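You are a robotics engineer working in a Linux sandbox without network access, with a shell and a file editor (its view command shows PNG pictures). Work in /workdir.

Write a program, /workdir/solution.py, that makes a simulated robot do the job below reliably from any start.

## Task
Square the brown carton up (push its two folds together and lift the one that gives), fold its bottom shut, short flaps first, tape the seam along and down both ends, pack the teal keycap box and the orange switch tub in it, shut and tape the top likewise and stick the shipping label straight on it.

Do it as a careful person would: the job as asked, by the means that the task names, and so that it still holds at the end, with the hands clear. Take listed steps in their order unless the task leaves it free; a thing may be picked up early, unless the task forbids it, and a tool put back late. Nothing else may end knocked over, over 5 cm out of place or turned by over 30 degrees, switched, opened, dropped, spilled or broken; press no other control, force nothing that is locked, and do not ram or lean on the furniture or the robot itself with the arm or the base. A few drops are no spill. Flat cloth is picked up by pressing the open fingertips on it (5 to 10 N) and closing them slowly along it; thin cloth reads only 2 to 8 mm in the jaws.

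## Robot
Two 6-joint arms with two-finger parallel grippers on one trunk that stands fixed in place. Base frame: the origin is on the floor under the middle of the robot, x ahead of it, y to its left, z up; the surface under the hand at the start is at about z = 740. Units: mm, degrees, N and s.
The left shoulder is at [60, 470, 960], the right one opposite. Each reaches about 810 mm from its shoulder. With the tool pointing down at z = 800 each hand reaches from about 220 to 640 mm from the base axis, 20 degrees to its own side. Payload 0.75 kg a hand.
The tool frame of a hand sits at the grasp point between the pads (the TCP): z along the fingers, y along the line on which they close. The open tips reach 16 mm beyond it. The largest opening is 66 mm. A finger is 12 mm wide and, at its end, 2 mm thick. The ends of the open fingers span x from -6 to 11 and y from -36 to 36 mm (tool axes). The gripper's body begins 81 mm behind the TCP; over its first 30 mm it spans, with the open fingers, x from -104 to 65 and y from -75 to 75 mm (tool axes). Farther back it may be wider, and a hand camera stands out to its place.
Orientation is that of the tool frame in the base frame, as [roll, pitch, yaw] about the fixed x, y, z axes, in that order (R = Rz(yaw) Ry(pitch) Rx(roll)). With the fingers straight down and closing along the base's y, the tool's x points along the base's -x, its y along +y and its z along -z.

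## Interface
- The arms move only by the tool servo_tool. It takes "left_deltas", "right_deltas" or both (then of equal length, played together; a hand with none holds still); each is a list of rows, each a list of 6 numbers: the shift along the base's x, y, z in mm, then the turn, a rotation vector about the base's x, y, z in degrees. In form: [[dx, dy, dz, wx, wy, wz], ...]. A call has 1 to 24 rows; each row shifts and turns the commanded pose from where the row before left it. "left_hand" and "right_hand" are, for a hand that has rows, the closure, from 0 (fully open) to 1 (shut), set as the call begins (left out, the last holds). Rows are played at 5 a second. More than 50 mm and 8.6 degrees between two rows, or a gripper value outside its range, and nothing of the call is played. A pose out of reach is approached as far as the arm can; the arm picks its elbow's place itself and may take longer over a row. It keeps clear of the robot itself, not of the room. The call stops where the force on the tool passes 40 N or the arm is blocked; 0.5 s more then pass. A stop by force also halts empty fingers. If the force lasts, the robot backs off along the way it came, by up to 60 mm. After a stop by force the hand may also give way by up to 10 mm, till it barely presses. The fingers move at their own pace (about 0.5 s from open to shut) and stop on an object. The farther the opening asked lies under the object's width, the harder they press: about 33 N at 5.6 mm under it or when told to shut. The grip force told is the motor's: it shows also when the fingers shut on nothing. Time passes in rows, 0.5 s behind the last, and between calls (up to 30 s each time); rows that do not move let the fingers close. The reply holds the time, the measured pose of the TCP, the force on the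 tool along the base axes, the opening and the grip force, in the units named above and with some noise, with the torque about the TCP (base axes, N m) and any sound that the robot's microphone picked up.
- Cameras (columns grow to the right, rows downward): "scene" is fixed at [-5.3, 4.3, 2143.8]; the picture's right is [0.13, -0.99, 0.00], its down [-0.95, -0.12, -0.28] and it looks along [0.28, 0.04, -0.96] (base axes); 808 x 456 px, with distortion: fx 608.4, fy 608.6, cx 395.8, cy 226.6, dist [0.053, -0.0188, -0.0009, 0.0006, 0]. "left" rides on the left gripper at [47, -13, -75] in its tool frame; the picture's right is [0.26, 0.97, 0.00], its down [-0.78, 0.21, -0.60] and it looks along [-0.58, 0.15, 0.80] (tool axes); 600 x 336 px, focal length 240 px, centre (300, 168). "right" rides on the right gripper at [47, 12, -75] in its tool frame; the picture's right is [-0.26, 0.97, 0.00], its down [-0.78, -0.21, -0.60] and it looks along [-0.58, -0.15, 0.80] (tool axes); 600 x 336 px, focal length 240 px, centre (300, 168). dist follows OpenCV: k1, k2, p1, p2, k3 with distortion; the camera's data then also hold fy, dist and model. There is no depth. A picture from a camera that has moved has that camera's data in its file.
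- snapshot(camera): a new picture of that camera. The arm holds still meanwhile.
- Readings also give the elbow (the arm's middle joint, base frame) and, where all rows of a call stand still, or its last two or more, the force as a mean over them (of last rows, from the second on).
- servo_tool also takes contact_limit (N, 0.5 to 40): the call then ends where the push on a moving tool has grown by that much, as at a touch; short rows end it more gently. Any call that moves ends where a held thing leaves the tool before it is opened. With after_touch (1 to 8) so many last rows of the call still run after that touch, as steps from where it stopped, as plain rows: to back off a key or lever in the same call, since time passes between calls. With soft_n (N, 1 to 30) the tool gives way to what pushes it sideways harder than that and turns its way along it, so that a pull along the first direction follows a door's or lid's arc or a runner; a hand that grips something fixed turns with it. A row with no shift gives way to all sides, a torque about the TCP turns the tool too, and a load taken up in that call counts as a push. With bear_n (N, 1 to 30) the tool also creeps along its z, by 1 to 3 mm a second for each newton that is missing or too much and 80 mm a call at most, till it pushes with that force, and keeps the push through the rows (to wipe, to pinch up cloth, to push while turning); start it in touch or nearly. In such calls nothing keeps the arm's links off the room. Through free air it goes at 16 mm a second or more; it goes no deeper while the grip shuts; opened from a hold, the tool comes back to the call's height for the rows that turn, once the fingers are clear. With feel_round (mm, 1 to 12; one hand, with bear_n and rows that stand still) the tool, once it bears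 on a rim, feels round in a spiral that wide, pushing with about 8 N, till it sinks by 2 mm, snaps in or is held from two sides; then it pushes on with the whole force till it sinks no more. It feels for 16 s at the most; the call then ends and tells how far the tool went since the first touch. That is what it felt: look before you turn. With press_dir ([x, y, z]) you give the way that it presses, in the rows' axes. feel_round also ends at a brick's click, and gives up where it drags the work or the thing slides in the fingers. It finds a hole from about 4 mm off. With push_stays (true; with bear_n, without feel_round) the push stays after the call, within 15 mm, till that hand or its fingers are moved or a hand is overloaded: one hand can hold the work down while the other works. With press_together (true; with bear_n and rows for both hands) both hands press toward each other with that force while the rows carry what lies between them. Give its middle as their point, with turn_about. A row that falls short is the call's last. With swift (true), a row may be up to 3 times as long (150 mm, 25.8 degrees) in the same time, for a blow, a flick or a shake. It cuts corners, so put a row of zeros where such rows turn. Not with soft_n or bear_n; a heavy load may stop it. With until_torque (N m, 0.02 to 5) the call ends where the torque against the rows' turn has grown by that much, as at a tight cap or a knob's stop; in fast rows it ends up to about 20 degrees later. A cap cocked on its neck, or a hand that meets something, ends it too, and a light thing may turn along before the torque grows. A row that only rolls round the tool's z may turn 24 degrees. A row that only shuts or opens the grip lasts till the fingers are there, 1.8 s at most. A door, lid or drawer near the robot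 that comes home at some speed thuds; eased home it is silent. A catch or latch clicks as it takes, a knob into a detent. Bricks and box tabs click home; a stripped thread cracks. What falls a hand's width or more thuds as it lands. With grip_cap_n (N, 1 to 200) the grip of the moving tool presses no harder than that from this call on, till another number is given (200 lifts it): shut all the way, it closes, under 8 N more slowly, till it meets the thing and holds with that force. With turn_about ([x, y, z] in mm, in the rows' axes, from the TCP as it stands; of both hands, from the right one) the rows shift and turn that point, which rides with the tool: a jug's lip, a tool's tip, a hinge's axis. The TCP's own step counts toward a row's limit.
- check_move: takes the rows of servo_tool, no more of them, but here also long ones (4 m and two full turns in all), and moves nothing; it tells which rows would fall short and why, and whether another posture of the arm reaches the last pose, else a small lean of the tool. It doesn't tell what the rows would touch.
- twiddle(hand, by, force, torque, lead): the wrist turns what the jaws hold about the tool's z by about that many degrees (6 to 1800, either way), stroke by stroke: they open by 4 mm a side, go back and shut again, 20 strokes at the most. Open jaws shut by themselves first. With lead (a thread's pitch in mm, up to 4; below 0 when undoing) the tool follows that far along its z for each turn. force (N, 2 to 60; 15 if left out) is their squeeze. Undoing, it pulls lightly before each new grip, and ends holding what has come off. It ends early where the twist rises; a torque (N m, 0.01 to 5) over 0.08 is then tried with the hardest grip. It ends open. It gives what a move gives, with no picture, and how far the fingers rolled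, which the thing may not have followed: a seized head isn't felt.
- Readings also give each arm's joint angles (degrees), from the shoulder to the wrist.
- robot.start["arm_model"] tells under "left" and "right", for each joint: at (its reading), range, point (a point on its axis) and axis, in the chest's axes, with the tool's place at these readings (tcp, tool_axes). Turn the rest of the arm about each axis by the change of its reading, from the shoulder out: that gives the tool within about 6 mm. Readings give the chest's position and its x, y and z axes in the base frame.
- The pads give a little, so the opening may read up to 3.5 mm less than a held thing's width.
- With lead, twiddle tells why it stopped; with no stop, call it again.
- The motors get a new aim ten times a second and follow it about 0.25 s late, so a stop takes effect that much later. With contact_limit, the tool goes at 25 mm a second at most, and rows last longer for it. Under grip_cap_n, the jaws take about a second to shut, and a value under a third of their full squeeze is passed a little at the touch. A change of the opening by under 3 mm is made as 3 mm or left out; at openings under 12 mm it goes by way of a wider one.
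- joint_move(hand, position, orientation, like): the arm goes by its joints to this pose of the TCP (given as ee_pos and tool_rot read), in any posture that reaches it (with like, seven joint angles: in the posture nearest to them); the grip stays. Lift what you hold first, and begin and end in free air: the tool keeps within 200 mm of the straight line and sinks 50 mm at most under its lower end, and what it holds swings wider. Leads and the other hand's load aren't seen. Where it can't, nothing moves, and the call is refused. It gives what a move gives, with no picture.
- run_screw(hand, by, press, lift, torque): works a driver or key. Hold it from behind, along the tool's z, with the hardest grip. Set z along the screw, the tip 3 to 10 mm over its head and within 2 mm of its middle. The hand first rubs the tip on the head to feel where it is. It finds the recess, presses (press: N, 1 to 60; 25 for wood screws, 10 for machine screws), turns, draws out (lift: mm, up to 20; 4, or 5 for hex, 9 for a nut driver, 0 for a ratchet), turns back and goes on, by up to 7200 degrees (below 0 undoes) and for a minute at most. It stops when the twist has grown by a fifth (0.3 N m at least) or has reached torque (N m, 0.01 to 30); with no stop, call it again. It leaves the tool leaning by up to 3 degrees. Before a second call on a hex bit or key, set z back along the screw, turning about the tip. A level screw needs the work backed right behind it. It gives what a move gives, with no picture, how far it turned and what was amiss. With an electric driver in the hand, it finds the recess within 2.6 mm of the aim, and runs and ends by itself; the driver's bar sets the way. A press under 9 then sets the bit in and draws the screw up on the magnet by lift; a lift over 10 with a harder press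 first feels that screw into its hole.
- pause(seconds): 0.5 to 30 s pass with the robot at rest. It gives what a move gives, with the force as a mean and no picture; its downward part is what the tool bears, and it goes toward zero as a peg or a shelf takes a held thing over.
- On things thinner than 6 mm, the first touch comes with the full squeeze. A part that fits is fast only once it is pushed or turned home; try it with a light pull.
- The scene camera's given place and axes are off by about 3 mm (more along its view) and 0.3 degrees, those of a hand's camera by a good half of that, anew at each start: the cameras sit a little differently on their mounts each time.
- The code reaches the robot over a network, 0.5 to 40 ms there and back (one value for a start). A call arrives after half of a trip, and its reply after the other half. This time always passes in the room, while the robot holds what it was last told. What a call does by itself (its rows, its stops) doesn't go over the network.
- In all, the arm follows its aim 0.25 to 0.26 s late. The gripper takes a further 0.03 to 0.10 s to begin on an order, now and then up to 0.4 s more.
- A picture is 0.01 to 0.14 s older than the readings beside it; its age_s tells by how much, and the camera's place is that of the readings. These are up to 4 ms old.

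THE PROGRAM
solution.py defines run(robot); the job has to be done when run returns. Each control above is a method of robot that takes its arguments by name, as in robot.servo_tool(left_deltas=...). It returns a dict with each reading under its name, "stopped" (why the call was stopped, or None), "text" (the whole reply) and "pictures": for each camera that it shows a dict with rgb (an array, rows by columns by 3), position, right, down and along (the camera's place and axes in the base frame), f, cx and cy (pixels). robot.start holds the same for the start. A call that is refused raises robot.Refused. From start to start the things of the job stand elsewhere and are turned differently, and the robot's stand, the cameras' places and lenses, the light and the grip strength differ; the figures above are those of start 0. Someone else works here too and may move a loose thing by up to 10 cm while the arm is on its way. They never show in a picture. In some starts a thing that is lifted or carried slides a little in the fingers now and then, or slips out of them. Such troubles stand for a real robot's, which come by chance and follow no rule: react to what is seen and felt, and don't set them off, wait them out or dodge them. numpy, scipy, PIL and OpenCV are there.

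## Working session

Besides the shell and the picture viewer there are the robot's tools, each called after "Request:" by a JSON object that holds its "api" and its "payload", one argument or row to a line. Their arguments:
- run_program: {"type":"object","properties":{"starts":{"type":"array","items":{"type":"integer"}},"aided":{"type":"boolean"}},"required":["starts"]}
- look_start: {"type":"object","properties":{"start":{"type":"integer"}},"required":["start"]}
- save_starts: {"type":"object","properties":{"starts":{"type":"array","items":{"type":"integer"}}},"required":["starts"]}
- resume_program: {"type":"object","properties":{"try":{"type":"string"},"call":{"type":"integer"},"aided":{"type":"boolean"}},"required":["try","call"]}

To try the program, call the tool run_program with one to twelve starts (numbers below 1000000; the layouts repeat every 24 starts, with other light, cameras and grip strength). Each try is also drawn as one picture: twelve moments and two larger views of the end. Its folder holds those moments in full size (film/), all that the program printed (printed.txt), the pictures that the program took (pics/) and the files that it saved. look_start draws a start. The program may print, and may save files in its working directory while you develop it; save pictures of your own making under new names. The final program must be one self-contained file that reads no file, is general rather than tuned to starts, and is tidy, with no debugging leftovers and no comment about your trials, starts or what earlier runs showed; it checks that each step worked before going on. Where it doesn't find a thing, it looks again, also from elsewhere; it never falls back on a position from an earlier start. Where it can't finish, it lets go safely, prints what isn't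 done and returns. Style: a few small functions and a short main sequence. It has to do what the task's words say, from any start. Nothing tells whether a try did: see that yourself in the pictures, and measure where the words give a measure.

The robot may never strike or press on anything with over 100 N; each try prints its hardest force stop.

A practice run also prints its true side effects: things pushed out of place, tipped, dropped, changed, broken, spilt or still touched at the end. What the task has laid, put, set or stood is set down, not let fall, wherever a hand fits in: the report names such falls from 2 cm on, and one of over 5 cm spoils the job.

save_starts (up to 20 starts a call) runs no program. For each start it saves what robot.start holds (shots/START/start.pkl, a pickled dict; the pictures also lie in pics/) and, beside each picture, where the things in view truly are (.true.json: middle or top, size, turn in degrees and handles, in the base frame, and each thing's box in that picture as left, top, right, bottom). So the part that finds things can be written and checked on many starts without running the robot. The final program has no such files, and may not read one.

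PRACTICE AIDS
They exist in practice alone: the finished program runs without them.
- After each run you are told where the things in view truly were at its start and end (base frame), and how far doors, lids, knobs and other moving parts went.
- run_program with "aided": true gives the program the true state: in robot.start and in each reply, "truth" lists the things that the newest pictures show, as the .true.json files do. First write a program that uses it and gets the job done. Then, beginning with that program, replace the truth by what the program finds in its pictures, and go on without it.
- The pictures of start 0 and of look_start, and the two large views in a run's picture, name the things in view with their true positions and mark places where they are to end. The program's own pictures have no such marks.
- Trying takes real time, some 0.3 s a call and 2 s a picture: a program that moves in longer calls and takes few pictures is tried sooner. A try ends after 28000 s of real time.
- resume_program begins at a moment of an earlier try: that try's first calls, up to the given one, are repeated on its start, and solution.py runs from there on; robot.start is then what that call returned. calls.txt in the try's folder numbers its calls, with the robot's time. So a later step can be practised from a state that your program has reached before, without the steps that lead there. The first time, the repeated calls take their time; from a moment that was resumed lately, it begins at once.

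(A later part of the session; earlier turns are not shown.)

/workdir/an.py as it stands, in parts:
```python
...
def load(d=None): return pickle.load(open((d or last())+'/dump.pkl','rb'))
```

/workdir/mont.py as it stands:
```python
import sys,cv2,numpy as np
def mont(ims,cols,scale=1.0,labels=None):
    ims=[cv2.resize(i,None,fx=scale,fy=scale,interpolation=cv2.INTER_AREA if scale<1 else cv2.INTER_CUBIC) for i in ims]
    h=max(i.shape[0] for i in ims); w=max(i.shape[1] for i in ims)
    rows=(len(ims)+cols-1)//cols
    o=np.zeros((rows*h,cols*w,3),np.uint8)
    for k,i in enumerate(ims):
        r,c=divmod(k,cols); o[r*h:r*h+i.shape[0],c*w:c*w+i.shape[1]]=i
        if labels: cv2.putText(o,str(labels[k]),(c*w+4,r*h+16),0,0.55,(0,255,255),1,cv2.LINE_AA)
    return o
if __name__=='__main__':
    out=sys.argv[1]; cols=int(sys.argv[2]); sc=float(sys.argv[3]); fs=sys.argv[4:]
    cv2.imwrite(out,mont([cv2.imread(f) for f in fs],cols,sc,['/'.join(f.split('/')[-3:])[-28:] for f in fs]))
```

```bash
cd /workdir; ls; ls src ex; cat src/a_geom.py
```

```text
an.py
ba0.pkl
ba0.py
ba1.py
ba13.pkl
ba3.pkl
boxfit.py
cal
ex
fr.py
kin.py
lg.sh
lib0.py
m0.npy
m13.npy
m3.npy
mk.sh
mont.py
pics
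post.sh
runs
sh.py
shots
solution.py
src
start0
t_cal.py
v
ex:
fric.py
gunlook.py
sq1.py

src:
a_geom.py
b_arm.py
c_cam.py
dev.py
import itertools

import cv2
import numpy as np
from scipy.optimize import least_squares, minimize
from scipy.spatial.transform import Rotation

TABLE = 740.0
UP = np.array([0.0, 0.0, 1.0])
SIDE = {"left": 1, "right": -1}
LIMITS = np.array([[-175, 175], [-104, 70], [2, 178], [-175, 175], [-105, 126], [-175, 175]])


class Failed(Exception):
    """A step did not work."""


# ---------------------------------------------------------------- geometry

def vec(*values):
    return np.array(values, float)


def unit(v):
    v = np.asarray(v, float)
    return v / np.linalg.norm(v)


def sin(degrees):
    return np.sin(np.radians(degrees))


def cos(degrees):
    return np.cos(np.radians(degrees))


def heading(v):
    return np.degrees(np.arctan2(v[1], v[0]))


def wrap(degrees, period=360):
    return (degrees + period / 2) % period - period / 2


def rot_x(a):
    return np.array([[1, 0, 0], [0, cos(a), -sin(a)], [0, sin(a), cos(a)]])


def rot_y(a):
    return np.array([[cos(a), 0, sin(a)], [0, 1, 0], [-sin(a), 0, cos(a)]])


def rot_z(a):
    return np.array([[cos(a), -sin(a), 0], [sin(a), cos(a), 0], [0, 0, 1]])


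def rot(vector):
    return Rotation.from_rotvec(np.array(vector, float), degrees=True).as_matrix()


def rotvec(matrix):
    return Rotation.from_matrix(matrix).as_rotvec(degrees=True)


def pose(position=(0, 0, 0), axes=np.eye(3)):
    T = np.eye(4)
    T[:3, :3], T[:3, 3] = axes, position
    return T


def inverse(T):
    return pose(-T[:3, :3].T @ T[:3, 3], T[:3, :3].T)


def apply(T, points):
    return np.asarray(points, float) @ T[:3, :3].T + T[:3, 3]


def shifted(T, by):
    return pose(T[:3, 3] + by, T[:3, :3])


def aim(along, closing):
    """Tool axes with the fingers along one direction and closing near another."""
    z = unit(along)
    x = unit(np.cross(closing, z))
    return np.stack([x, np.cross(z, x), z], 1)


def difference(a, b):
    """The row that leads from pose a to pose b."""
    return np.r_[b[:3, 3] - a[:3, 3], rotvec(b[:3, :3] @ a[:3, :3].T)]


def stepped(T, row):
    return pose(T[:3, 3] + row[:3], rot(row[3:]) @ T[:3, :3])


# ---------------------------------------------------------------- the arms' kinematics

UPPER_ARM, FOREARM, HAND = vec(59.55, 0, 300), 300.0, 199.8


def shoulder(side):
    return vec(60, 470 * side, 960)


def chain(side, q):
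    """Elbow, wrist and tool pose at the joint angles q."""
    R = rot_z(-side * q[0]) @ rot_y(q[1])
    elbow = shoulder(side) + R @ UPPER_ARM
    R = R @ rot_y(q[2])
    wrist = elbow + FOREARM * R[:, 2]
    R = R @ rot_z(-side * q[3]) @ rot_y(q[4]) @ rot_z(-side * q[5])
    return elbow, wrist, pose(wrist + HAND * R[:, 2], R)


def forward(side, q):
    return chain(side, q)[2]


def joints(side, T, near=None):
    """Joint angles for a tool pose (the arm stretched toward it if it is too far)."""
    w = T[:3, 3] - HAND * T[:3, 2] - shoulder(side)
    upper = np.linalg.norm(UPPER_ARM)
    d = min(np.linalg.norm(w), upper + FOREARM - 1e-3)
    lean = heading((w[2], np.hypot(w[0], w[1])))
    at_shoulder = np.degrees(np.arccos((upper ** 2 + d * d - FOREARM ** 2) / (2 * upper * d)))
    at_wrist = np.degrees(np.arccos((FOREARM ** 2 + d * d - upper ** 2) / (2 * FOREARM * d)))
    q1 = lean - at_shoulder - heading(UPPER_ARM[::-2])
    M = (rot_z(heading(w)) @ rot_y(lean + at_wrist)).T @ T[:3, :3]
    bend = np.degrees(np.arccos(np.clip(M[2, 2], -1, 1)))
    q = vec(-side * heading(w), q1, lean + at_wrist - q1,
            -side * heading(M[:2, 2]), bend, -side * heading((-M[2, 0], M[2, 1])))
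    if near is not None:
        flipped = np.r_[q[:3], wrap(q[3] + 180), -bend, wrap(q[5] + 180)]
        if np.abs(flipped - near).sum() < np.abs(q - near).sum():
            return flipped
    return q
```

```bash
cd /workdir; cat src/b_arm.py; cat src/dev.py; cat mk.sh post.sh lg.sh sh.py
```

```text
# ---------------------------------------------------------------- moving

class Arm:
    """One arm: its readings, its calibration and the pose last commanded."""

    def __init__(self, name, reply):
        self.name, self.side = name, SIDE[name]
        self.offsets = np.zeros(6)
        self.mount = np.eye(4)
        self.read(reply)
        self.command = self.reading
        self.target = self.pose

    def read(self, reply):
        axes = Rotation.from_euler("xyz", reply[self.name + "_tool_rot"], degrees=True).as_matrix()
        self.reading = pose(reply[self.name + "_ee_pos"], axes)
        self.q = joints(self.side, self.reading, np.delete(reply[self.name + "_joint angles"], 2))
        self.force = np.array(reply[self.name + "_ft_force"])
        self.opening = reply[self.name + "_grip_width"]

    @property
    def pose(self):
        return forward(self.side, self.q + self.offsets)

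    def as_read(self, T, near):
        """The joint readings at which the tool truly has the pose T."""
        return joints(self.side, T, near + self.offsets) - self.offsets


class Rig:
    """Both arms and the cameras. All poses given to it are true poses."""

    def __init__(self, robot):
        self.robot = robot
        self.left, self.right = Arm("left", robot.start), Arm("right", robot.start)
        self.arms = (self.left, self.right)
        self.reply = robot.start
        self.scene_mount = np.eye(4)

    def wait(self, seconds):
        self.reply = self.robot.pause(seconds=seconds)
        for arm in self.arms:
            arm.read(self.reply)
        note(self, {}, {})  # DEV

    def call(self, rows, grips=None, **options):
        for arm, arm_rows in rows.items():
            options[arm.name + "_deltas"] = np.round(arm_rows, 3).tolist()
        for arm, closure in (grips or {}).items():
            options[arm.name + "_hand"] = float(closure)
        self.reply = self.robot.servo_tool(**options)
        stopped = self.reply["stopped"]
        for arm in self.arms:
            arm.read(self.reply)
        for arm, arm_rows in rows.items():
            for row in arm_rows:
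                arm.command = stepped(arm.command, np.asarray(row))
            if stopped or "bear_n" in options:
                arm.command, arm.target = arm.reading, arm.pose
        note(self, rows, options)  # DEV
        return stopped

    def play(self, commands, grips=None, **options):
        """Send lists of commanded poses, one pose a row. Returns why it stopped, if it did."""
        for first in range(0, len(next(iter(commands.values()))), 24):
            rows = {}
            for arm, poses in commands.items():
                part = [arm.command] + poses[first:first + 24]
                rows[arm] = [difference(a, b) for a, b in zip(part, part[1:])]
            stopped = self.call(rows, grips, **options)
            if stopped:
                return stopped
        return None

    def follow(self, paths, step=30.0, turn=6.0, grips=None, by_joints=False, **options):
        """Lead the arms through their lists of poses, in straight lines or by their joints."""
        commands = {arm: [] for arm in paths}
        near = {arm: arm.q for arm in paths}
        for k in range(len(next(iter(paths.values())))):
            legs = {}
            for arm, path in paths.items():
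                begin = commands[arm][-1] if commands[arm] else arm.command
                q0 = joints(arm.side, begin, near[arm])
                near[arm] = arm.as_read(path[k], q0 if not by_joints else vec(0, 0, 90, 0, 90, 0) + q0 * [1, 1, 0, 0, 0, 0])
                legs[arm] = leg(arm.side, begin, q0, near[arm], by_joints)
            count = max(rows_needed(f, step, turn) for f in legs.values())
            for arm, f in legs.items():
                commands[arm] += [f((i + 1) / count) for i in range(count)]
        for arm, path in paths.items():
            arm.target = path[-1]
        return self.play(commands, grips, **options)

    def move(self, targets, **options):
        return self.follow({arm: [T] for arm, T in targets.items()}, **options)

    def settle(self, arms, within=1.2, tries=4):
        """Make up for sag and friction until the tools are at their targets."""
        for _ in range(tries):
            commands = {}
            for arm in arms:
                error = difference(arm.reading, forward(arm.side, arm.as_read(arm.target, arm.q)))
                if np.linalg.norm(error * [1, 1, 1, 1.5, 1.5, 1.5]) > within:
                    error /= max(1, np.linalg.norm(error[:3]) / 15, np.linalg.norm(error[3:]) / 4)
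                    commands[arm] = [stepped(arm.command, error)]
            if not commands:
                return
            self.play(commands)

    def grip(self, openings, **options):
        """Set the fingers' openings (mm)."""
        self.call({arm: [np.zeros(6)] for arm in openings},
                  {arm: np.clip(1 - width / 66, 0, 1) for arm, width in openings.items()}, **options)


def leg(side, begin, q0, q1, by_joints):
    """A stretch of commanded poses as a function of the share that is done."""
    if by_joints:
        return lambda share: forward(side, q0 + (q1 - q0) * share)
    row = difference(begin, forward(side, q1))
    return lambda share: stepped(begin, row * share)


def rows_needed(stretch, step, turn):
    poses = [stretch(i / 6) for i in range(7)]
    parts = np.array([difference(a, b) for a, b in zip(poses, poses[1:])])
    longest = max(np.linalg.norm(parts[:, :3], axis=1).max() / step,
                  np.linalg.norm(parts[:, 3:], axis=1).max() / turn)
    return max(1, int(np.ceil(6 * longest - 1e-6)))

import pickle, os
np.set_printoptions(suppress=True, linewidth=200, precision=1)
TRACE = []
def log(*a):
    with open('log.txt', 'a') as f: print(*a, file=f)
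def carton_state(rep):
    T = {t['name']: t for t in rep.get('truth', [])}
    s = ''
    if 'brown carton' in T:
        t = T['brown carton']; s += 'C%s y%d t%d ' % (np.array(t['centre'], int), t['yaw'], t['tilt'])
    if 'brown carton inside' in T: t = T['brown carton inside']; s += 'I%s y%d ' % (np.array(t['top'], int), t['yaw'])
    for n, t in T.items():
        if 'now' in t: s += ''.join(w[0] for w in n.split()[2:]) + '=%d ' % t['now']
    return s
NCALL = [0]
def note(rig, rows, options):
    r = rig.reply
    for a in rows: chk(a, a.command)
    s = '#%d t%.1f n%d ' % (NCALL[0], r['t'], len(next(iter(rows.values()), [])))
    for a in rows:
        s += '%s p%s e%s F%s w%.1f | ' % (a.name[0], a.pose[:3, 3].round(), difference(a.target, a.pose), a.force, a.opening)
    extra = [l for l in r['text'].split('\n') if not l.startswith(('left', 'right', 'chest', 't:', 'truth', 'stops so far', 'stopped in row'))]
    log(s, ('STOP ' + r['stopped'][:90]) if r['stopped'] else '', extra or '', carton_state(r))
    TRACE.append(dict(t=r['t'], rows={a.name: np.array(v) for a, v in rows.items()}, opt={k: v for k, v in options.items() if 'deltas' not in k},
        cmd={a.name: a.command for a in rig.arms}, read={a.name: a.reading for a in rig.arms}, pose={a.name: a.pose for a in rig.arms}, rep={k: v for k, v in r.items() if k != 'pictures'}))
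PICS = []
def keep(rig, view):
    PICS.append(dict(cam=view.arm.name if view.arm else 'scene', rgb=view.rgb, pose=view.pose, focal=view.focal, centre=view.centre, dist=view.dist,
        tools={a.name: a.pose for a in rig.arms}, opening={a.name: a.opening for a in rig.arms}, truth=rig.robot.truth, call=NCALL[0], view=view))
    log('#%d snap' % NCALL[0], len(PICS) - 1, PICS[-1]['cam'], carton_state({'truth': rig.robot.truth or []}))
class Counting:
    def __init__(s, robot): s._r = robot; s.start = robot.start; s.Refused = robot.Refused; s.truth = robot.start.get('truth'); s.known = {}
    def __getattr__(s, name):
        f = getattr(s._r, name)
        def g(**kw):
            NCALL[0] += 1; r = f(**kw); s.truth = r.get('truth', s.truth)
            s.known.update({t['name']: t for t in r.get('truth', [])})
            return r
        return g
def dump():
    for p in PICS: p['pose'] = p.pop('view').pose
    pickle.dump(dict(trace=TRACE, pics=PICS), open('dump.pkl', 'wb'))
def truth(rep): return {t['name']: t for t in rep['truth']}
START = int(os.getcwd().split('start')[-1]) if 'start' in os.getcwd() else -1
def devrig(robot):
    rig = Rig(robot); f = '/workdir/cal/%d.pkl' % START
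    if not os.path.exists(f):
        calibrate(rig); pickle.dump(([(a.offsets, a.mount) for a in rig.arms], rig.scene_mount), open('cal.pkl', 'wb'))
    else:
        c, rig.scene_mount = pickle.load(open(f, 'rb'))
        for a, v in zip(rig.arms, c): a.offsets, a.mount = v; a.target = a.pose
    log('cal', [(a.offsets.round(2).tolist(), a.mount[:3, 3]) for a in rig.arms])
    return rig
def camlook(arm, eye, at, right):
    sg = arm.side
    C = np.stack([unit([sg*.26,.97,0]), unit([-.78,sg*.21,-.6]), unit([-.58,sg*.15,.8])], 1)
    z = unit(np.array(at, float) - eye); x = unit(np.array(right) - z * (z @ right))
    u, _, vt = np.linalg.svd(np.stack([x, np.cross(z, x), z], 1) @ C.T); R = u @ vt
    return pose(np.array(eye, float) - R @ [47, -13 * sg, -75], R)
def tipat(p,R,tip=(2.5,0,16)): return pose(np.array(p,float)-R@tip,R)
def chk(arm,*Ts):
    for T in Ts:
        q=joints(arm.side,T)
        if (q<LIMITS[:,0]+6).any() or (q>LIMITS[:,1]-5).any() or q[2]<20: log('REACH',arm.name,q,T[:3,3])
def cframe(robot):
    t=robot.known['brown carton inside']; u=rot_z(t['yaw'])[:,0]; v=np.cross(UP,u); return vec(*t['top'][:2],TABLE)+40*v,u,v
def run(robot):
    try: main(Counting(robot))
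    finally: dump()
#!/bin/bash
# mk.sh experiment.py : build a development solution.py
cd /workdir; cat src/[a-c]_*.py src/dev.py "$@" > solution.py; python3 -c "import solution"
#!/bin/bash
# collect calibrations of the latest runs
cd /workdir; for f in runs/*/cal.pkl; do s=${f%/cal.pkl}; s=${s##*start}; [ -f cal/$s.pkl ] || cp $f cal/$s.pkl; done
#!/bin/bash
d=${RUN:-$(ls -d /workdir/runs/* | tail -1)}; cat $d/log.txt | sed -e 's/\. / /g; s/\.\]/]/g; s/  */ /g; s/\[ /[/g' -e 's/ [a-z]*f=-\?0\b//g'
# sh.py first last [cols scale] : montage of pictures of the latest run
from an import *
import os
if os.path.exists("v/a.png"): os.remove("v/a.png")
D=load(os.environ.get('RUN')); a=sys.argv[1:]
idx=eval('list(range(len(D["pics"])))[%s]'%a[0]) if ':' in a[0] else eval('[%s]'%a[0])
cols=int(a[1]) if len(a)>1 else 3; sc=float(a[2]) if len(a)>2 else 0.9
o=[]
for i in idx:
    p=D['pics'][i]; im=p['rgb'][...,::-1]
    if p['cam']=='scene':
        P=dict(f=p['focal'][0],cx=p['centre'][0],cy=p['centre'][1]); c=proj(P,p['pose'],vec(400,130,860)); k=P['f']/np.linalg.norm(p['pose'][:3,3]-[400,130,860])*float(os.environ.get('Z',1.5))
        im=cv2.warpAffine(im,np.array([[k,0,c[0]-300*k],[0,k,c[1]-168*k]]),(600,336),flags=cv2.INTER_CUBIC|cv2.WARP_INVERSE_MAP)
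    o.append((255*(im/255.)**.75).astype(np.uint8))
cv2.imwrite('v/a.png',mont(o,cols,sc,['%d %s #%d'%(i,D['pics'][i]['cam'],D['pics'][i]['call']) for i in idx]))
```

```bash
cd /workdir; cat src/c_cam.py; cat ex/sq1.py; cat fr.py
```

```text
# ---------------------------------------------------------------- pictures

class View:
    """A picture and the pose of the camera that took it."""

    def __init__(self, data, arm=None, q=None):
        u, _, vt = np.linalg.svd(np.stack([data["right"], data["down"], data["along"]], 1))
        self.given = self.pose = pose(data["position"], u @ vt)
        self.rgb = np.ascontiguousarray(data["rgb"])
        self.focal = vec(data["f"], data.get("fy", data["f"]))
        self.centre = vec(data["cx"], data["cy"])
        self.dist = np.array(data.get("dist", np.zeros(5)), float)
        self.arm, self.q = arm, q

    def place(self, offsets, mount):
        """The camera's pose under a calibration of its arm (if it has one) and its mount."""
        if self.arm is None:
            return self.given @ mount
        on_tool = inverse(forward(self.arm.side, self.q)) @ self.given
        return forward(self.arm.side, self.q + offsets) @ on_tool @ mount

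    def project(self, points):
        c = apply(inverse(self.pose), points)
        depth = np.maximum(c[..., 2], 1e-3)
        x, y = c[..., 0] / depth, c[..., 1] / depth
        k1, k2, p1, p2, k3 = self.dist
        r = np.minimum(x * x + y * y, 2)
        gain = 1 + r * (k1 + r * (k2 + r * k3))
        bent = [x * gain + 2 * p1 * x * y + p2 * (r + 2 * x * x), y * gain + p1 * (r + 2 * y * y) + 2 * p2 * x * y]
        return np.stack(bent, -1) * self.focal + self.centre

    def rays(self, pixels):
        """Unit rays through pixels, in the camera's axes."""
        flat = ((np.reshape(pixels, (-1, 2)) - self.centre) / self.focal).reshape(-1, 1, 2)
        flat = cv2.undistortPoints(flat, np.eye(3), self.dist).reshape(-1, 2)
        rays = np.c_[flat, np.ones(len(flat))]
        return rays / np.linalg.norm(rays, axis=1, keepdims=True)

    def sample(self, image, points):
        """The image's values where a grid of points shows; zero outside the picture."""
        pixels = np.clip(self.project(points), -1e4, 1e4).astype(np.float32)
        return cv2.remap(image, pixels[..., 0], pixels[..., 1], cv2.INTER_LINEAR)


def grid(low, high, height, cell):
    """Points of a level rectangle, x along the columns and y along the rows."""
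    x, y = np.meshgrid(np.arange(low[0], high[0], cell), np.arange(low[1], high[1], cell))
    return np.stack([x, y, np.full_like(x, height, dtype=float)], -1)


# ---------------------------------------------------------------- calibration

PRINTED_LEVELS = TABLE + vec(32, 62, 75)  # the printed tops of the keycap box, the tub and the label
ARM_SPREAD = vec(1, .5, .7, 3, 2, 3, 1.3, 1.3, 1.0, .17, .17, .17)
SCENE_SPREAD = vec(2.5, 2.5, 4, .25, .25, .25)


def features(view):
    """Rays, rough places and descriptors of the marks that a view shows on the table."""
    low, height = vec(200, -450), TABLE + 40
    points = grid(low, (850, 650), height, 1.0)
    gray = cv2.cvtColor(view.rgb, cv2.COLOR_RGB2GRAY)
    seen = cv2.erode(view.sample(np.ones_like(gray), points), np.ones((9, 9), np.uint8))
    sift = cv2.SIFT_create(contrastThreshold=0.015, enable_precise_upscale=True)
    top = view.sample(gray, points)
    marks = list({mark.pt: mark for mark in sift.detect(top, seen)}.values())
    for mark in marks:
        mark.angle = 0
    marks, descriptors = sift.compute(top, marks)
    if len(marks) < 2:
        return None
    places = np.c_[np.array([mark.pt for mark in marks]) + low, np.full(len(marks), height)]
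    return view.rays(view.project(places)), places, descriptors


def matches(views):
    """For each mark that two views share: the views' numbers and their rays to it."""
    found, pairs = [features(view) for view in views], []
    for i, j in itertools.combinations(range(len(views)), 2):
        if found[i] is None or found[j] is None:
            continue
        (rays_i, at_i, text_i), (rays_j, at_j, text_j) = found[i], found[j]
        for best, second in cv2.BFMatcher().knnMatch(text_i, text_j, k=2):
            a, b = best.queryIdx, best.trainIdx
            if best.distance < min(0.7 * second.distance, 220) and np.linalg.norm(at_i[a] - at_j[b]) < 120:
                pairs.append((i, j, rays_i[a], rays_j[b]))
    if len(pairs) < 150:
        raise Failed("the cameras show too little to calibrate the arms")
    return [np.array(column) for column in zip(*pairs)]


def meeting(poses, i, j, rays_i, rays_j):
    """How far pairs of rays miss (pixels), at what height they meet, and pixels per mm of that height."""
    a = np.einsum("nij,nj->ni", poses[i, :3, :3], rays_i)
    b = np.einsum("nij,nj->ni", poses[j, :3, :3], rays_j)
    base = poses[j, :3, 3] - poses[i, :3, 3]
    across_a, across_b = np.cross(base, a), np.cross(base, b)
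    miss = 240 * (across_a * b).sum(1) / np.sqrt((across_a ** 2 + across_b ** 2).sum(1) + 1e-9)
    c = (a * b).sum(1)
    far = ((base * a).sum(1) - c * (base * b).sum(1)) / (1 - c * c + 1e-6)
    return miss, poses[i, 2, 3] + far * a[:, 2], 120 * np.sqrt(np.maximum(1 - c * c, 0)) / np.maximum(far, 100)


def soft(errors, scale):
    """Residuals that count outliers little."""
    return np.sign(errors) * np.sqrt(np.log1p((errors / scale) ** 2))


def adjust(views):
    """Joint offsets and camera mounts under which the views agree; also the share of marks that do."""
    pairs = matches(views)
    spread = np.r_[ARM_SPREAD, ARM_SPREAD, SCENE_SPREAD]

    def split(x):
        parts = {"left": x[:12], "right": x[12:24], "scene": np.r_[np.zeros(6), x[24:]]}
        return {name: (part[:6], pose(part[6:9], rot(part[9:]))) for name, part in parts.items()}

    def meet(x):
        found = split(x)
        return meeting(np.array([v.place(*found[v.arm.name if v.arm else "scene"]) for v in views]), *pairs)

    def errors(x, scale, levels, printed):
        miss, height, gain = meet(x)
        return np.r_[soft(miss, scale), soft(((height - levels) * gain)[printed], scale), x / spread * 3]

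    x = np.zeros(len(spread))
    for scale, band in ((20, 0), (5, 0), (1.5, 0), (1, 6), (0.5, 3)):
        miss, height, _ = meet(x)
        levels = PRINTED_LEVELS[np.abs(height[:, None] - PRINTED_LEVELS).argmin(1)]
        printed = (np.abs(height - levels) < band) & (np.abs(miss) < 1.5)
        x = least_squares(errors, x, args=(scale, levels, printed), x_scale=spread, max_nfev=15).x
    return split(x), np.mean(np.abs(meet(x)[0]) < 1.5)


CALIBRATION_POSTURES = {
    "left": [(13, -18, 130, 55, 62, -121), (-3, 10, 121, 64, 57, -99), (33, 46, 42, 0, 106, -60),
             (50, 45, 50, 6, 57, -43), (36, 6, 121, 54, 29, -42), (10, 11, 100, 48, 77, -34),
             (70, 13, 91, -29, 58, 25), (65, 46, 42, -10, 84, 46), (44, 50, 45, 44, 69, 69)],
    "right": [(7, -22, 146, 60, 45, -129), (20, 38, 68, 36, 87, -111), (66, 5, 97, -23, 67, -53),
              (41, 37, 58, -11, 86, -52), (6, 1, 116, 43, 70, -16), (59, 10, 109, -22, 31, 52),
              (40, 36, 47, 23, 92, 36), (10, 8, 99, 53, 66, 37), (39, 17, 106, 69, 28, 54)]}
PARKED = {"left": vec(5, -25, 118, 0, 80, 0), "right": vec(-25, -25, 125, 0, 75, 0)}


def look(rig, arm=None):
    """A new view from an arm's camera, or from the scene camera."""
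    name = arm.name if arm else "scene"
    view = View(rig.robot.snapshot(camera=name)["pictures"][name], arm, arm.q if arm else None)
    view.pose = view.place(arm.offsets, arm.mount) if arm else view.place(None, rig.scene_mount)
    keep(rig, view)  # DEV
    return view


def park(rig, *arms):
    rig.move({arm: forward(arm.side, PARKED[arm.name]) for arm in arms or rig.arms}, by_joints=True, step=45, turn=8)


def calibrate(rig):
    """Find out how far the joints read wrong, from pictures of the table. Returns the pictures."""
    park(rig)
    views = [look(rig)]
    for arm in rig.arms:
        for q in CALIBRATION_POSTURES[arm.name]:
            rig.move({arm: forward(arm.side, q)}, by_joints=True, step=45, turn=8)
            rig.wait(0.5)
            views.append(look(rig, arm))
        park(rig, arm)
    found, agreeing = adjust(views)
    if agreeing < 0.4:
        raise Failed("the arms could not be calibrated")
    rig.scene_mount = found["scene"][1]
    for arm in rig.arms:
        arm.offsets, arm.mount = found[arm.name]
        arm.target = arm.pose
    for view in views:
        view.pose = view.place(*found[view.arm.name if view.arm else "scene"])
    return views
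def drag(rig,robot,goal,yaw):
    L,R=rig.arms
    c,u,v=cframe(robot); F=pose(c,rot_z(heading(u))); G=pose(goal,rot_z(yaw))
    H=tipat([75,0,12],aim(-UP,[-1,0,0]))
    rig.move({L:shifted(F@H,60*UP)},by_joints=True); rig.move({L:shifted(F@H,8*UP)}); rig.settle([L])
    rig.move({L:shifted(F@H,-9*UP)},step=6)
    rig.move({L:shifted(G@H,-9*UP)},step=15,turn=4); rig.move({L:shifted(G@H,80*UP)})
def main(robot):
    rig=devrig(robot); L,R=rig.arms
    park(rig); look(rig)
    drag(rig,robot,vec(410,180,TABLE),-90); park(rig); look(rig)
    c,u,v=cframe(robot)
    RL=aim(u*sin(30)-UP*cos(30),v); 
    if RL[2,0]<0: RL=RL@rot_z(180)
    def RR(t):
        M=aim(-u*sin(t)-UP*cos(t)+v*.15,u)
        return M@rot_z(180) if M[0,0]>0 else M
    lf=c-105*u; cr=c+105*u
    l=lambda d,z: tipat(lf-d*u+z*UP,RL,(-6,0,16))
    r=lambda rad,th,z=0: tipat(cr+rad*(cos(th)*u+sin(th)*UP)+z*UP,RR(45+th/9))
    log(joints(1,l(30,2)),joints(-1,r(170,0)),joints(-1,r(125,95)))
    rig.move({L:l(25,90),R:r(170,0,90)},by_joints=True,grips={R:1})
    rig.move({L:l(25,12),R:r(170,0,12)}); rig.settle(rig.arms)
    rig.move({L:l(20,1.5),R:r(165,0,2.5)}); rig.settle(rig.arms); look(rig,L); look(rig,R)
    rig.move({L:l(11,1.5)},step=10); rig.settle([L]); 
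    rig.move({R:r(138,0,2.5)},step=5); look(rig,R); look(rig)
    for th,rad in [(5,136),(10,134),(20,130),(30,128),(45,125),(60,125),(75,125),(85,125),(95,125)]:
        rig.move({R:r(rad,th,2.5)},step=10)
        if th in(10,45,95): look(rig); look(rig,R)
    rig.move({R:shifted(R.target,40*u)},step=10); rig.wait(1); rig.wait(5); look(rig)
from an import *
np.set_printoptions(precision=2)
def grav(s,q):
    e,w,T=chain(s,q); p0=shoulder(s); R=T[:3,:3]
    R0=rot_z(-s*q[0]); R2=R0@rot_y(q[1]+q[2]); R3=R2@rot_z(-s*q[3])
    ax=[[0,0,-s],R0[:,1],R0[:,1],-s*R2[:,2],R3[:,1],-s*R[:,2]]; pt=[p0,p0,e,w,w,w]
    ms=[(0.8,(p0+e)/2,1),(0.75,(e+w)/2,2),(0.9,w+R[:,2]*100,5)]
    return np.array([sum(np.cross(c-pt[j],[0,0,-9.81e-3*m])@ax[j] for m,c,k in ms if k>=j) for j in range(6)])
D=load('runs/007_start9')['trace']
for h in SIDE:
    s=SIDE[h]; C=[];M=[]
    for t in D[:40]:
        if h in t['rows']: C.append(t['cmd'][h]); M.append(joints(s,t['read'][h]))
    C=C[:-1];M=np.array(M[:-1]); Q=np.array([joints(s,c) for c in C]); S=np.sign(np.diff(Q,axis=0)); G=np.array([grav(s,q) for q in Q[1:]])
    big=np.abs(np.diff(Q,axis=0))>2.5
    def f(x):
        q=np.array([joints(s,pose(c[:3,3]+x[:3],c[:3,:3]@rot(x[3:6]))) for c in C[1:]])
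        return ((q-x[6:12]*S+x[12:18]*G-M[1:])*big)
    x=least_squares(lambda x:np.r_[f(x).ravel(),x[12:]*.05],np.zeros(18)).x
    print(h,'off',x[:6],'play',x[6:12],'sag',x[12:]); print(f(x))
st=pickle.load(open('shots/9/start.pkl','rb')); print(st['left_tool_rot'],st['right_tool_rot'],st['left_ee_pos'],st['right_ee_pos'])
```

View /workdir/start0/pics/000_scene.png

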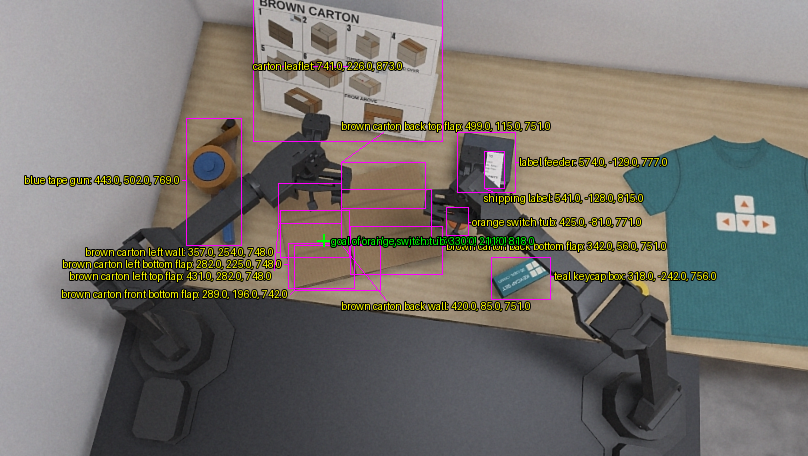

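```bash
cd /workdir; cat an.py; ls runs; ls cal; python3 -c "
import pickle
s=pickle.load(open('shots/9/start.pkl','rb')); print(s.keys()); print(s['text'][:1500])
"; cat shots/9/pics/*scene*.true.json | head -c 5000
```

```text
import sys,pickle,glob,cv2,numpy as np
exec(open('/workdir/src/a_geom.py').read())
np.set_printoptions(suppress=True, linewidth=200, precision=1)
from mont import mont
def campose(P):
    u,_,vt=np.linalg.svd(np.stack([P['right'],P['down'],P['along']],1)); return pose(P['position'],u@vt)
def proj(P,T,X):
    c=apply(inverse(T),X); z=np.maximum(c[...,2],1e-3); x=c[...,0]/z; y=c[...,1]/z
    if 'dist' in P:
        k1,k2,p1,p2,k3=P['dist']; r=np.minimum(x*x+y*y,2); g=1+k1*r+k2*r*r+k3*r**3
        x,y=x*g+2*p1*x*y+p2*(r+2*x*x),y*g+p1*(r+2*y*y)+2*p2*x*y
    return np.stack([x*P['f']+P['cx'],y*P.get('fy',P['f'])+P['cy']],-1)
def rect(P,T,F,x0,x1,y0,y1,z,res,grid=10):
    xs=np.arange(x0,x1,res); ys=np.arange(y1,y0,-res)
    X=np.stack(list(np.meshgrid(xs,ys))+[np.full((len(ys),len(xs)),float(z))],-1)
    uv=proj(P,T,apply(F,X)).astype(np.float32)
    im=cv2.remap(P['rgb'][...,::-1],uv[...,0],uv[...,1],cv2.INTER_CUBIC); im=(255*(im/255.)**.6).astype(np.uint8)
    if grid:
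        for x in range(int(np.ceil(x0/grid))*grid,x1,grid):
            for y in range(int(np.ceil(y0/grid))*grid,y1,grid): cv2.circle(im,(int((x-x0)/res),int((y1-y)/res)),1,(0,255,0),-1)
            if x%(2*grid)==0: cv2.putText(im,str(x),(int((x-x0)/res)-8,12),0,.4,(0,0,255))
        for y in range(int(np.ceil(y0/grid))*grid,y1,grid):
            if y%(2*grid)==0: cv2.putText(im,str(y),(0,int((y1-y)/res)+4),0,.4,(0,0,255))
    return im
def last(n=1): return sorted(glob.glob('/workdir/runs/*'))[-n]
def load(d=None): return pickle.load(open((d or last())+'/dump.pkl','rb'))
002_start1
004_start0
005_start0
005_start13
005_start3
006_start13
007_start9
008_start9
009_start9
010_start20
010_start9
9.pkl
dict_keys(['stopped', 'text', 't', 'left_ee_pos', 'left_tool_rot', 'left_ft_force', 'left_ft_torque', 'left_grip_width', 'left_gripper_force', 'left_joint angles', 'left_elbow', 'right_ee_pos', 'right_tool_rot', 'right_ft_force', 'right_ft_torque', 'right_grip_width', 'right_gripper_force', 'right_joint angles', 'right_elbow', 'chest position', 'chest axes', 'pictures', 'arm_model'])
t: 0.0
left_ee_pos: [314.1, 162.3, 1066.7]
left_tool_rot: [179.0, -0.8, 179.8]
left_ft_force: [0.4, 0.0, 0.3]
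left_ft_torque: [-0.03, 0.0, -0.01]
left_grip_width: 65.9
left_gripper_force: 0.1
left_joint angles: [50.4, 8.7, 0.0, 77.7, 0.0, 94.9, 50.1]
left_elbow: [126.1, 390.0, 1248.0]
right_ee_pos: [339.5, -94.4, 1029.4]
right_tool_rot: [-178.9, -0.9, -179.7]
right_ft_force: [0.4, -1.0, 0.0]
right_ft_torque: [0.04, -0.02, -0.02]
right_grip_width: 65.9
right_gripper_force: 0.1
right_joint angles: [53.3, 23.3, 0.0, 63.4, 0.1, 94.7, 53.0]
right_elbow: [164.0, -330.9, 1212.1]
chest position: [-0.0, 0.0, 959.9]
chest axes: [[1.0, 0.0, 0.0], [0.0, 1.0, 0.0], [0.0, 0.0, 1.0]]
{"time_s": 0.0, "things": [{"name": "teal keycap box", "centre": [364.0, -174.0, 756.0], "size": [130.0, 50.0, 32.0], "yaw": 49.0, "tilt": 0, "foot_top_z": [740.0, 772.0], "box": [410, 308, 434, 357]}, {"name": "brown carton inside", "top": [472.0, 248.0, 818.0], "size": [198.0, 138.0], "yaw": -95.0}, {"name": "orange switch tub", "centre": [513.0, -202.0, 771.0], "size": [54.0, 54.0, 62.0], "yaw": -179.0, "tilt": 0, "foot_top_z": [740.0, 802.0], "box": [462, 296, 484, 324]}, {"name": "shipping label", "centre": [604.0, -105.0, 815.0], "size": [76.0, 100.0, 0.0], "yaw": -90.0, "tilt": 0, "foot_top_z": [814.0, 816.0], "box": [457, 245, 501, 279]}, {"name": "brown carton right bottom flap", "centre": [417.0, 72.0, 744.0], "handles": [[389.0, 99.0, 744.0]], "moves": "turns", "axis": [0.08, 1.0, -0.03], "pivot": [455.0, 69.0, 744.0], "now": -0.0, "shut_open": [90.0, 0.0]}, {"name": "brown carton back bottom flap", "centre": [415.0, 103.0, 751.0], "handles": [[383.0, 71.0, 751.0]], "moves": "turns", "axis": [-0.08, -1.0, 0.0], "pivot": [453.0, 99.0, 751.0], "now": 0.0, "shut_open": [90.0, 0.0], "box": [356, 230, 410, 279]}, {"name": "brown carton front bottom flap", "centre": [428.0, 252.0, 742.0], "handles": [[401.0,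 288.0, 742.0]], "moves": "turns", "axis": [0.08, 1.0, 0.0], "pivot": [466.0, 249.0, 742.0], "now": 0.0, "shut_open": [90.0, 0.0], "box": [335, 206, 373, 252]}, {"name": "brown carton left bottom flap", "centre": [434.0, 282.0, 748.0], "handles": [[402.0, 260.0, 749.0]], "moves": "turns", "axis": [-0.08, -1.0, 0.03], "pivot": [472.0, 279.0, 748.0], "now": 0.0, "shut_open": [90.0, 0.0], "box": [336, 197, 374, 236]}, {"name": "brown carton back wall", "centre": [499.0, 96.0, 751.0], "moves": "turns", "axis": [-1.0, 0.08, 0.0], "pivot": [490.0, -9.0, 749.0], "now": 178.0, "shut_open": [90.0, 0.0], "box": [406, 231, 439, 277]}, {"name": "label feeder", "centre": [637.0, -105.0, 777.0], "size": [120.0, 118.0, 75.0], "yaw": -90.0, "tilt": 0, "foot_top_z": [740.0, 815.0], "box": [459, 235, 517, 293]}, {"name": "brown carton left wall", "centre": [514.0, 275.0, 748.0], "moves": "turns", "axis": [-1.0, 0.08, 0.0], "pivot": [508.0, 200.0, 749.0], "now": 2.0, "shut_open": [90.0, 0.0], "box": [357, 188, 384, 219]}, {"name": "brown carton back top flap", "centre": [583.0, 89.0, 751.0], "handles": [[612.0, 86.0, 751.0]], "moves": "turns", "axis": [0.08, 1.0, 0.0], "pivot": [544.0, 92.0, 751.0], "now": 0.0, "shut_open": [90.0, 0.0], "box": [414, 216, 460, 263]}, {"name": "brown carton front top flap", "centre": [595.0, 238.0, 742.0], "handles": [[624.0, 236.0, 742.0]], "moves": "turns", "axis": [-0.08, -1.0, 0.0], "pivot": [557.0, 241.0, 742.0], "now": 0.0, "shut_open": [90.0, 0.0]}, {"name": "brown carton left top flap", "centre": [593.0, 269.0, 748.0], "handles": [[623.0, 266.0, 748.0]], "moves": "turns", "axis": [0.08, 1.0, -0.03], "pivot": [555.0, 272.0, 748.0], "now": 0.0, "shut_open": [90.0, 0.0], "box": [380, 180, 419, 210]}]}
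```

```bash
cd /workdir; ls -lt v | head -40; cat ex/fric.py; cat mont.py
```

```text
total 1608
-rw-r--r-- 1 agent agent 1643395 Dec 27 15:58 a.png
def main(robot):
    rig=Rig(robot); L,R=rig.arms; rng=np.random.default_rng(START)
    park(rig); Q={a:PARKED[a.name].copy() for a in rig.arms}
    for n in range(130):
        for a in rig.arms:
            while True:
                q=Q[a]+rng.choice([-1,1],6)*rng.uniform(3,1+np.array([12,18,22,25,18,25]),6)
                T=forward(a.side,q); p=T[:3,3]
                if (q<LIMITS[:,0]+15).any() or (q>LIMITS[:,1]-12).any() or q[4]<22 or abs(q[3])>110 or q[2]<28: continue
                if not(900<p[2]<1200 and 280<p[0]<(560 if a is L else 650) and (120<p[1]<480 if a is L else -650<p[1]<-120)): continue
                if T[2,2]>0.2: continue
                break
            Q[a]=q
        if rig.move({a:forward(a.side,Q[a]) for a in rig.arms},by_joints=True,step=25,turn=5): break
import sys,cv2,numpy as np
def mont(ims,cols,scale=1.0,labels=None):
    ims=[cv2.resize(i,None,fx=scale,fy=scale,interpolation=cv2.INTER_AREA if scale<1 else cv2.INTER_CUBIC) for i in ims]
    h=max(i.shape[0] for i in ims); w=max(i.shape[1] for i in ims)
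    rows=(len(ims)+cols-1)//cols
    o=np.zeros((rows*h,cols*w,3),np.uint8)
    for k,i in enumerate(ims):
        r,c=divmod(k,cols); o[r*h:r*h+i.shape[0],c*w:c*w+i.shape[1]]=i
        if labels: cv2.putText(o,str(labels[k]),(c*w+4,r*h+16),0,0.55,(0,255,255),1,cv2.LINE_AA)
    return o
if __name__=='__main__':
    out=sys.argv[1]; cols=int(sys.argv[2]); sc=float(sys.argv[3]); fs=sys.argv[4:]
    cv2.imwrite(out,mont([cv2.imread(f) for f in fs],cols,sc,['/'.join(f.split('/')[-3:])[-28:] for f in fs]))
```

```bash
cd /workdir; cat > /tmp/leaf.py <<'E'
import sys; sys.path.insert(0,'/workdir')
from an import *
import json
best=[]
for s in range(24):
    st=pickle.load(open(f'shots/{s}/start.pkl','rb')); P=st['pictures']['scene']
    tr=json.load(open(glob.glob(f'shots/{s}/pics/*scene*.true.json')[0]))['things']
    for t in tr:
        if t['name']=='carton leaflet' and 'box' in t:
            b=t['box']; best.append(((b[2]-b[0])*(b[3]-b[1]),s,b))
best.sort(reverse=True); print(best[:4])
o=[]
for _,s,b in best[:2]:
    st=pickle.load(open(f'shots/{s}/start.pkl','rb')); P=st['pictures']['scene']
    o.append(cv2.resize(P['rgb'][max(b[1],0):b[3],b[0]:b[2],::-1],None,fx=3.5,fy=3.5,interpolation=cv2.INTER_CUBIC))
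cv2.imwrite('v/a.png',mont(o,2))
E
python3 /tmp/leaf.py; ls runs/006_start13/pics | head -30; ls runs/005_start0 runs/005_start0/pics | head -20
```

```text
[(81224, 21, [18, 63, 302, 349]), (41612, 6, [386, -6, 588, 200]), (27783, 0, [253, -6, 442, 141]), (21942, 7, [423, 72, 561, 231])]
000_left.json
000_left.png
000_right.json
000_right.png
000_scene.json
000_scene.png
008_left.json
008_left.png
015_left.json
015_left.png
022_left.json
022_left.png
031_left.json
031_left.png
042_left.json
042_left.png
runs/005_start0:
calls.txt
film
film.png
log.pkl
pics
printed.txt
solution.py

runs/005_start0/pics:
000_left.json
000_left.png
000_right.json
000_right.png
000_scene.json
000_scene.png
002_scene.json
002_scene.png
004_left.json
004_left.png
```

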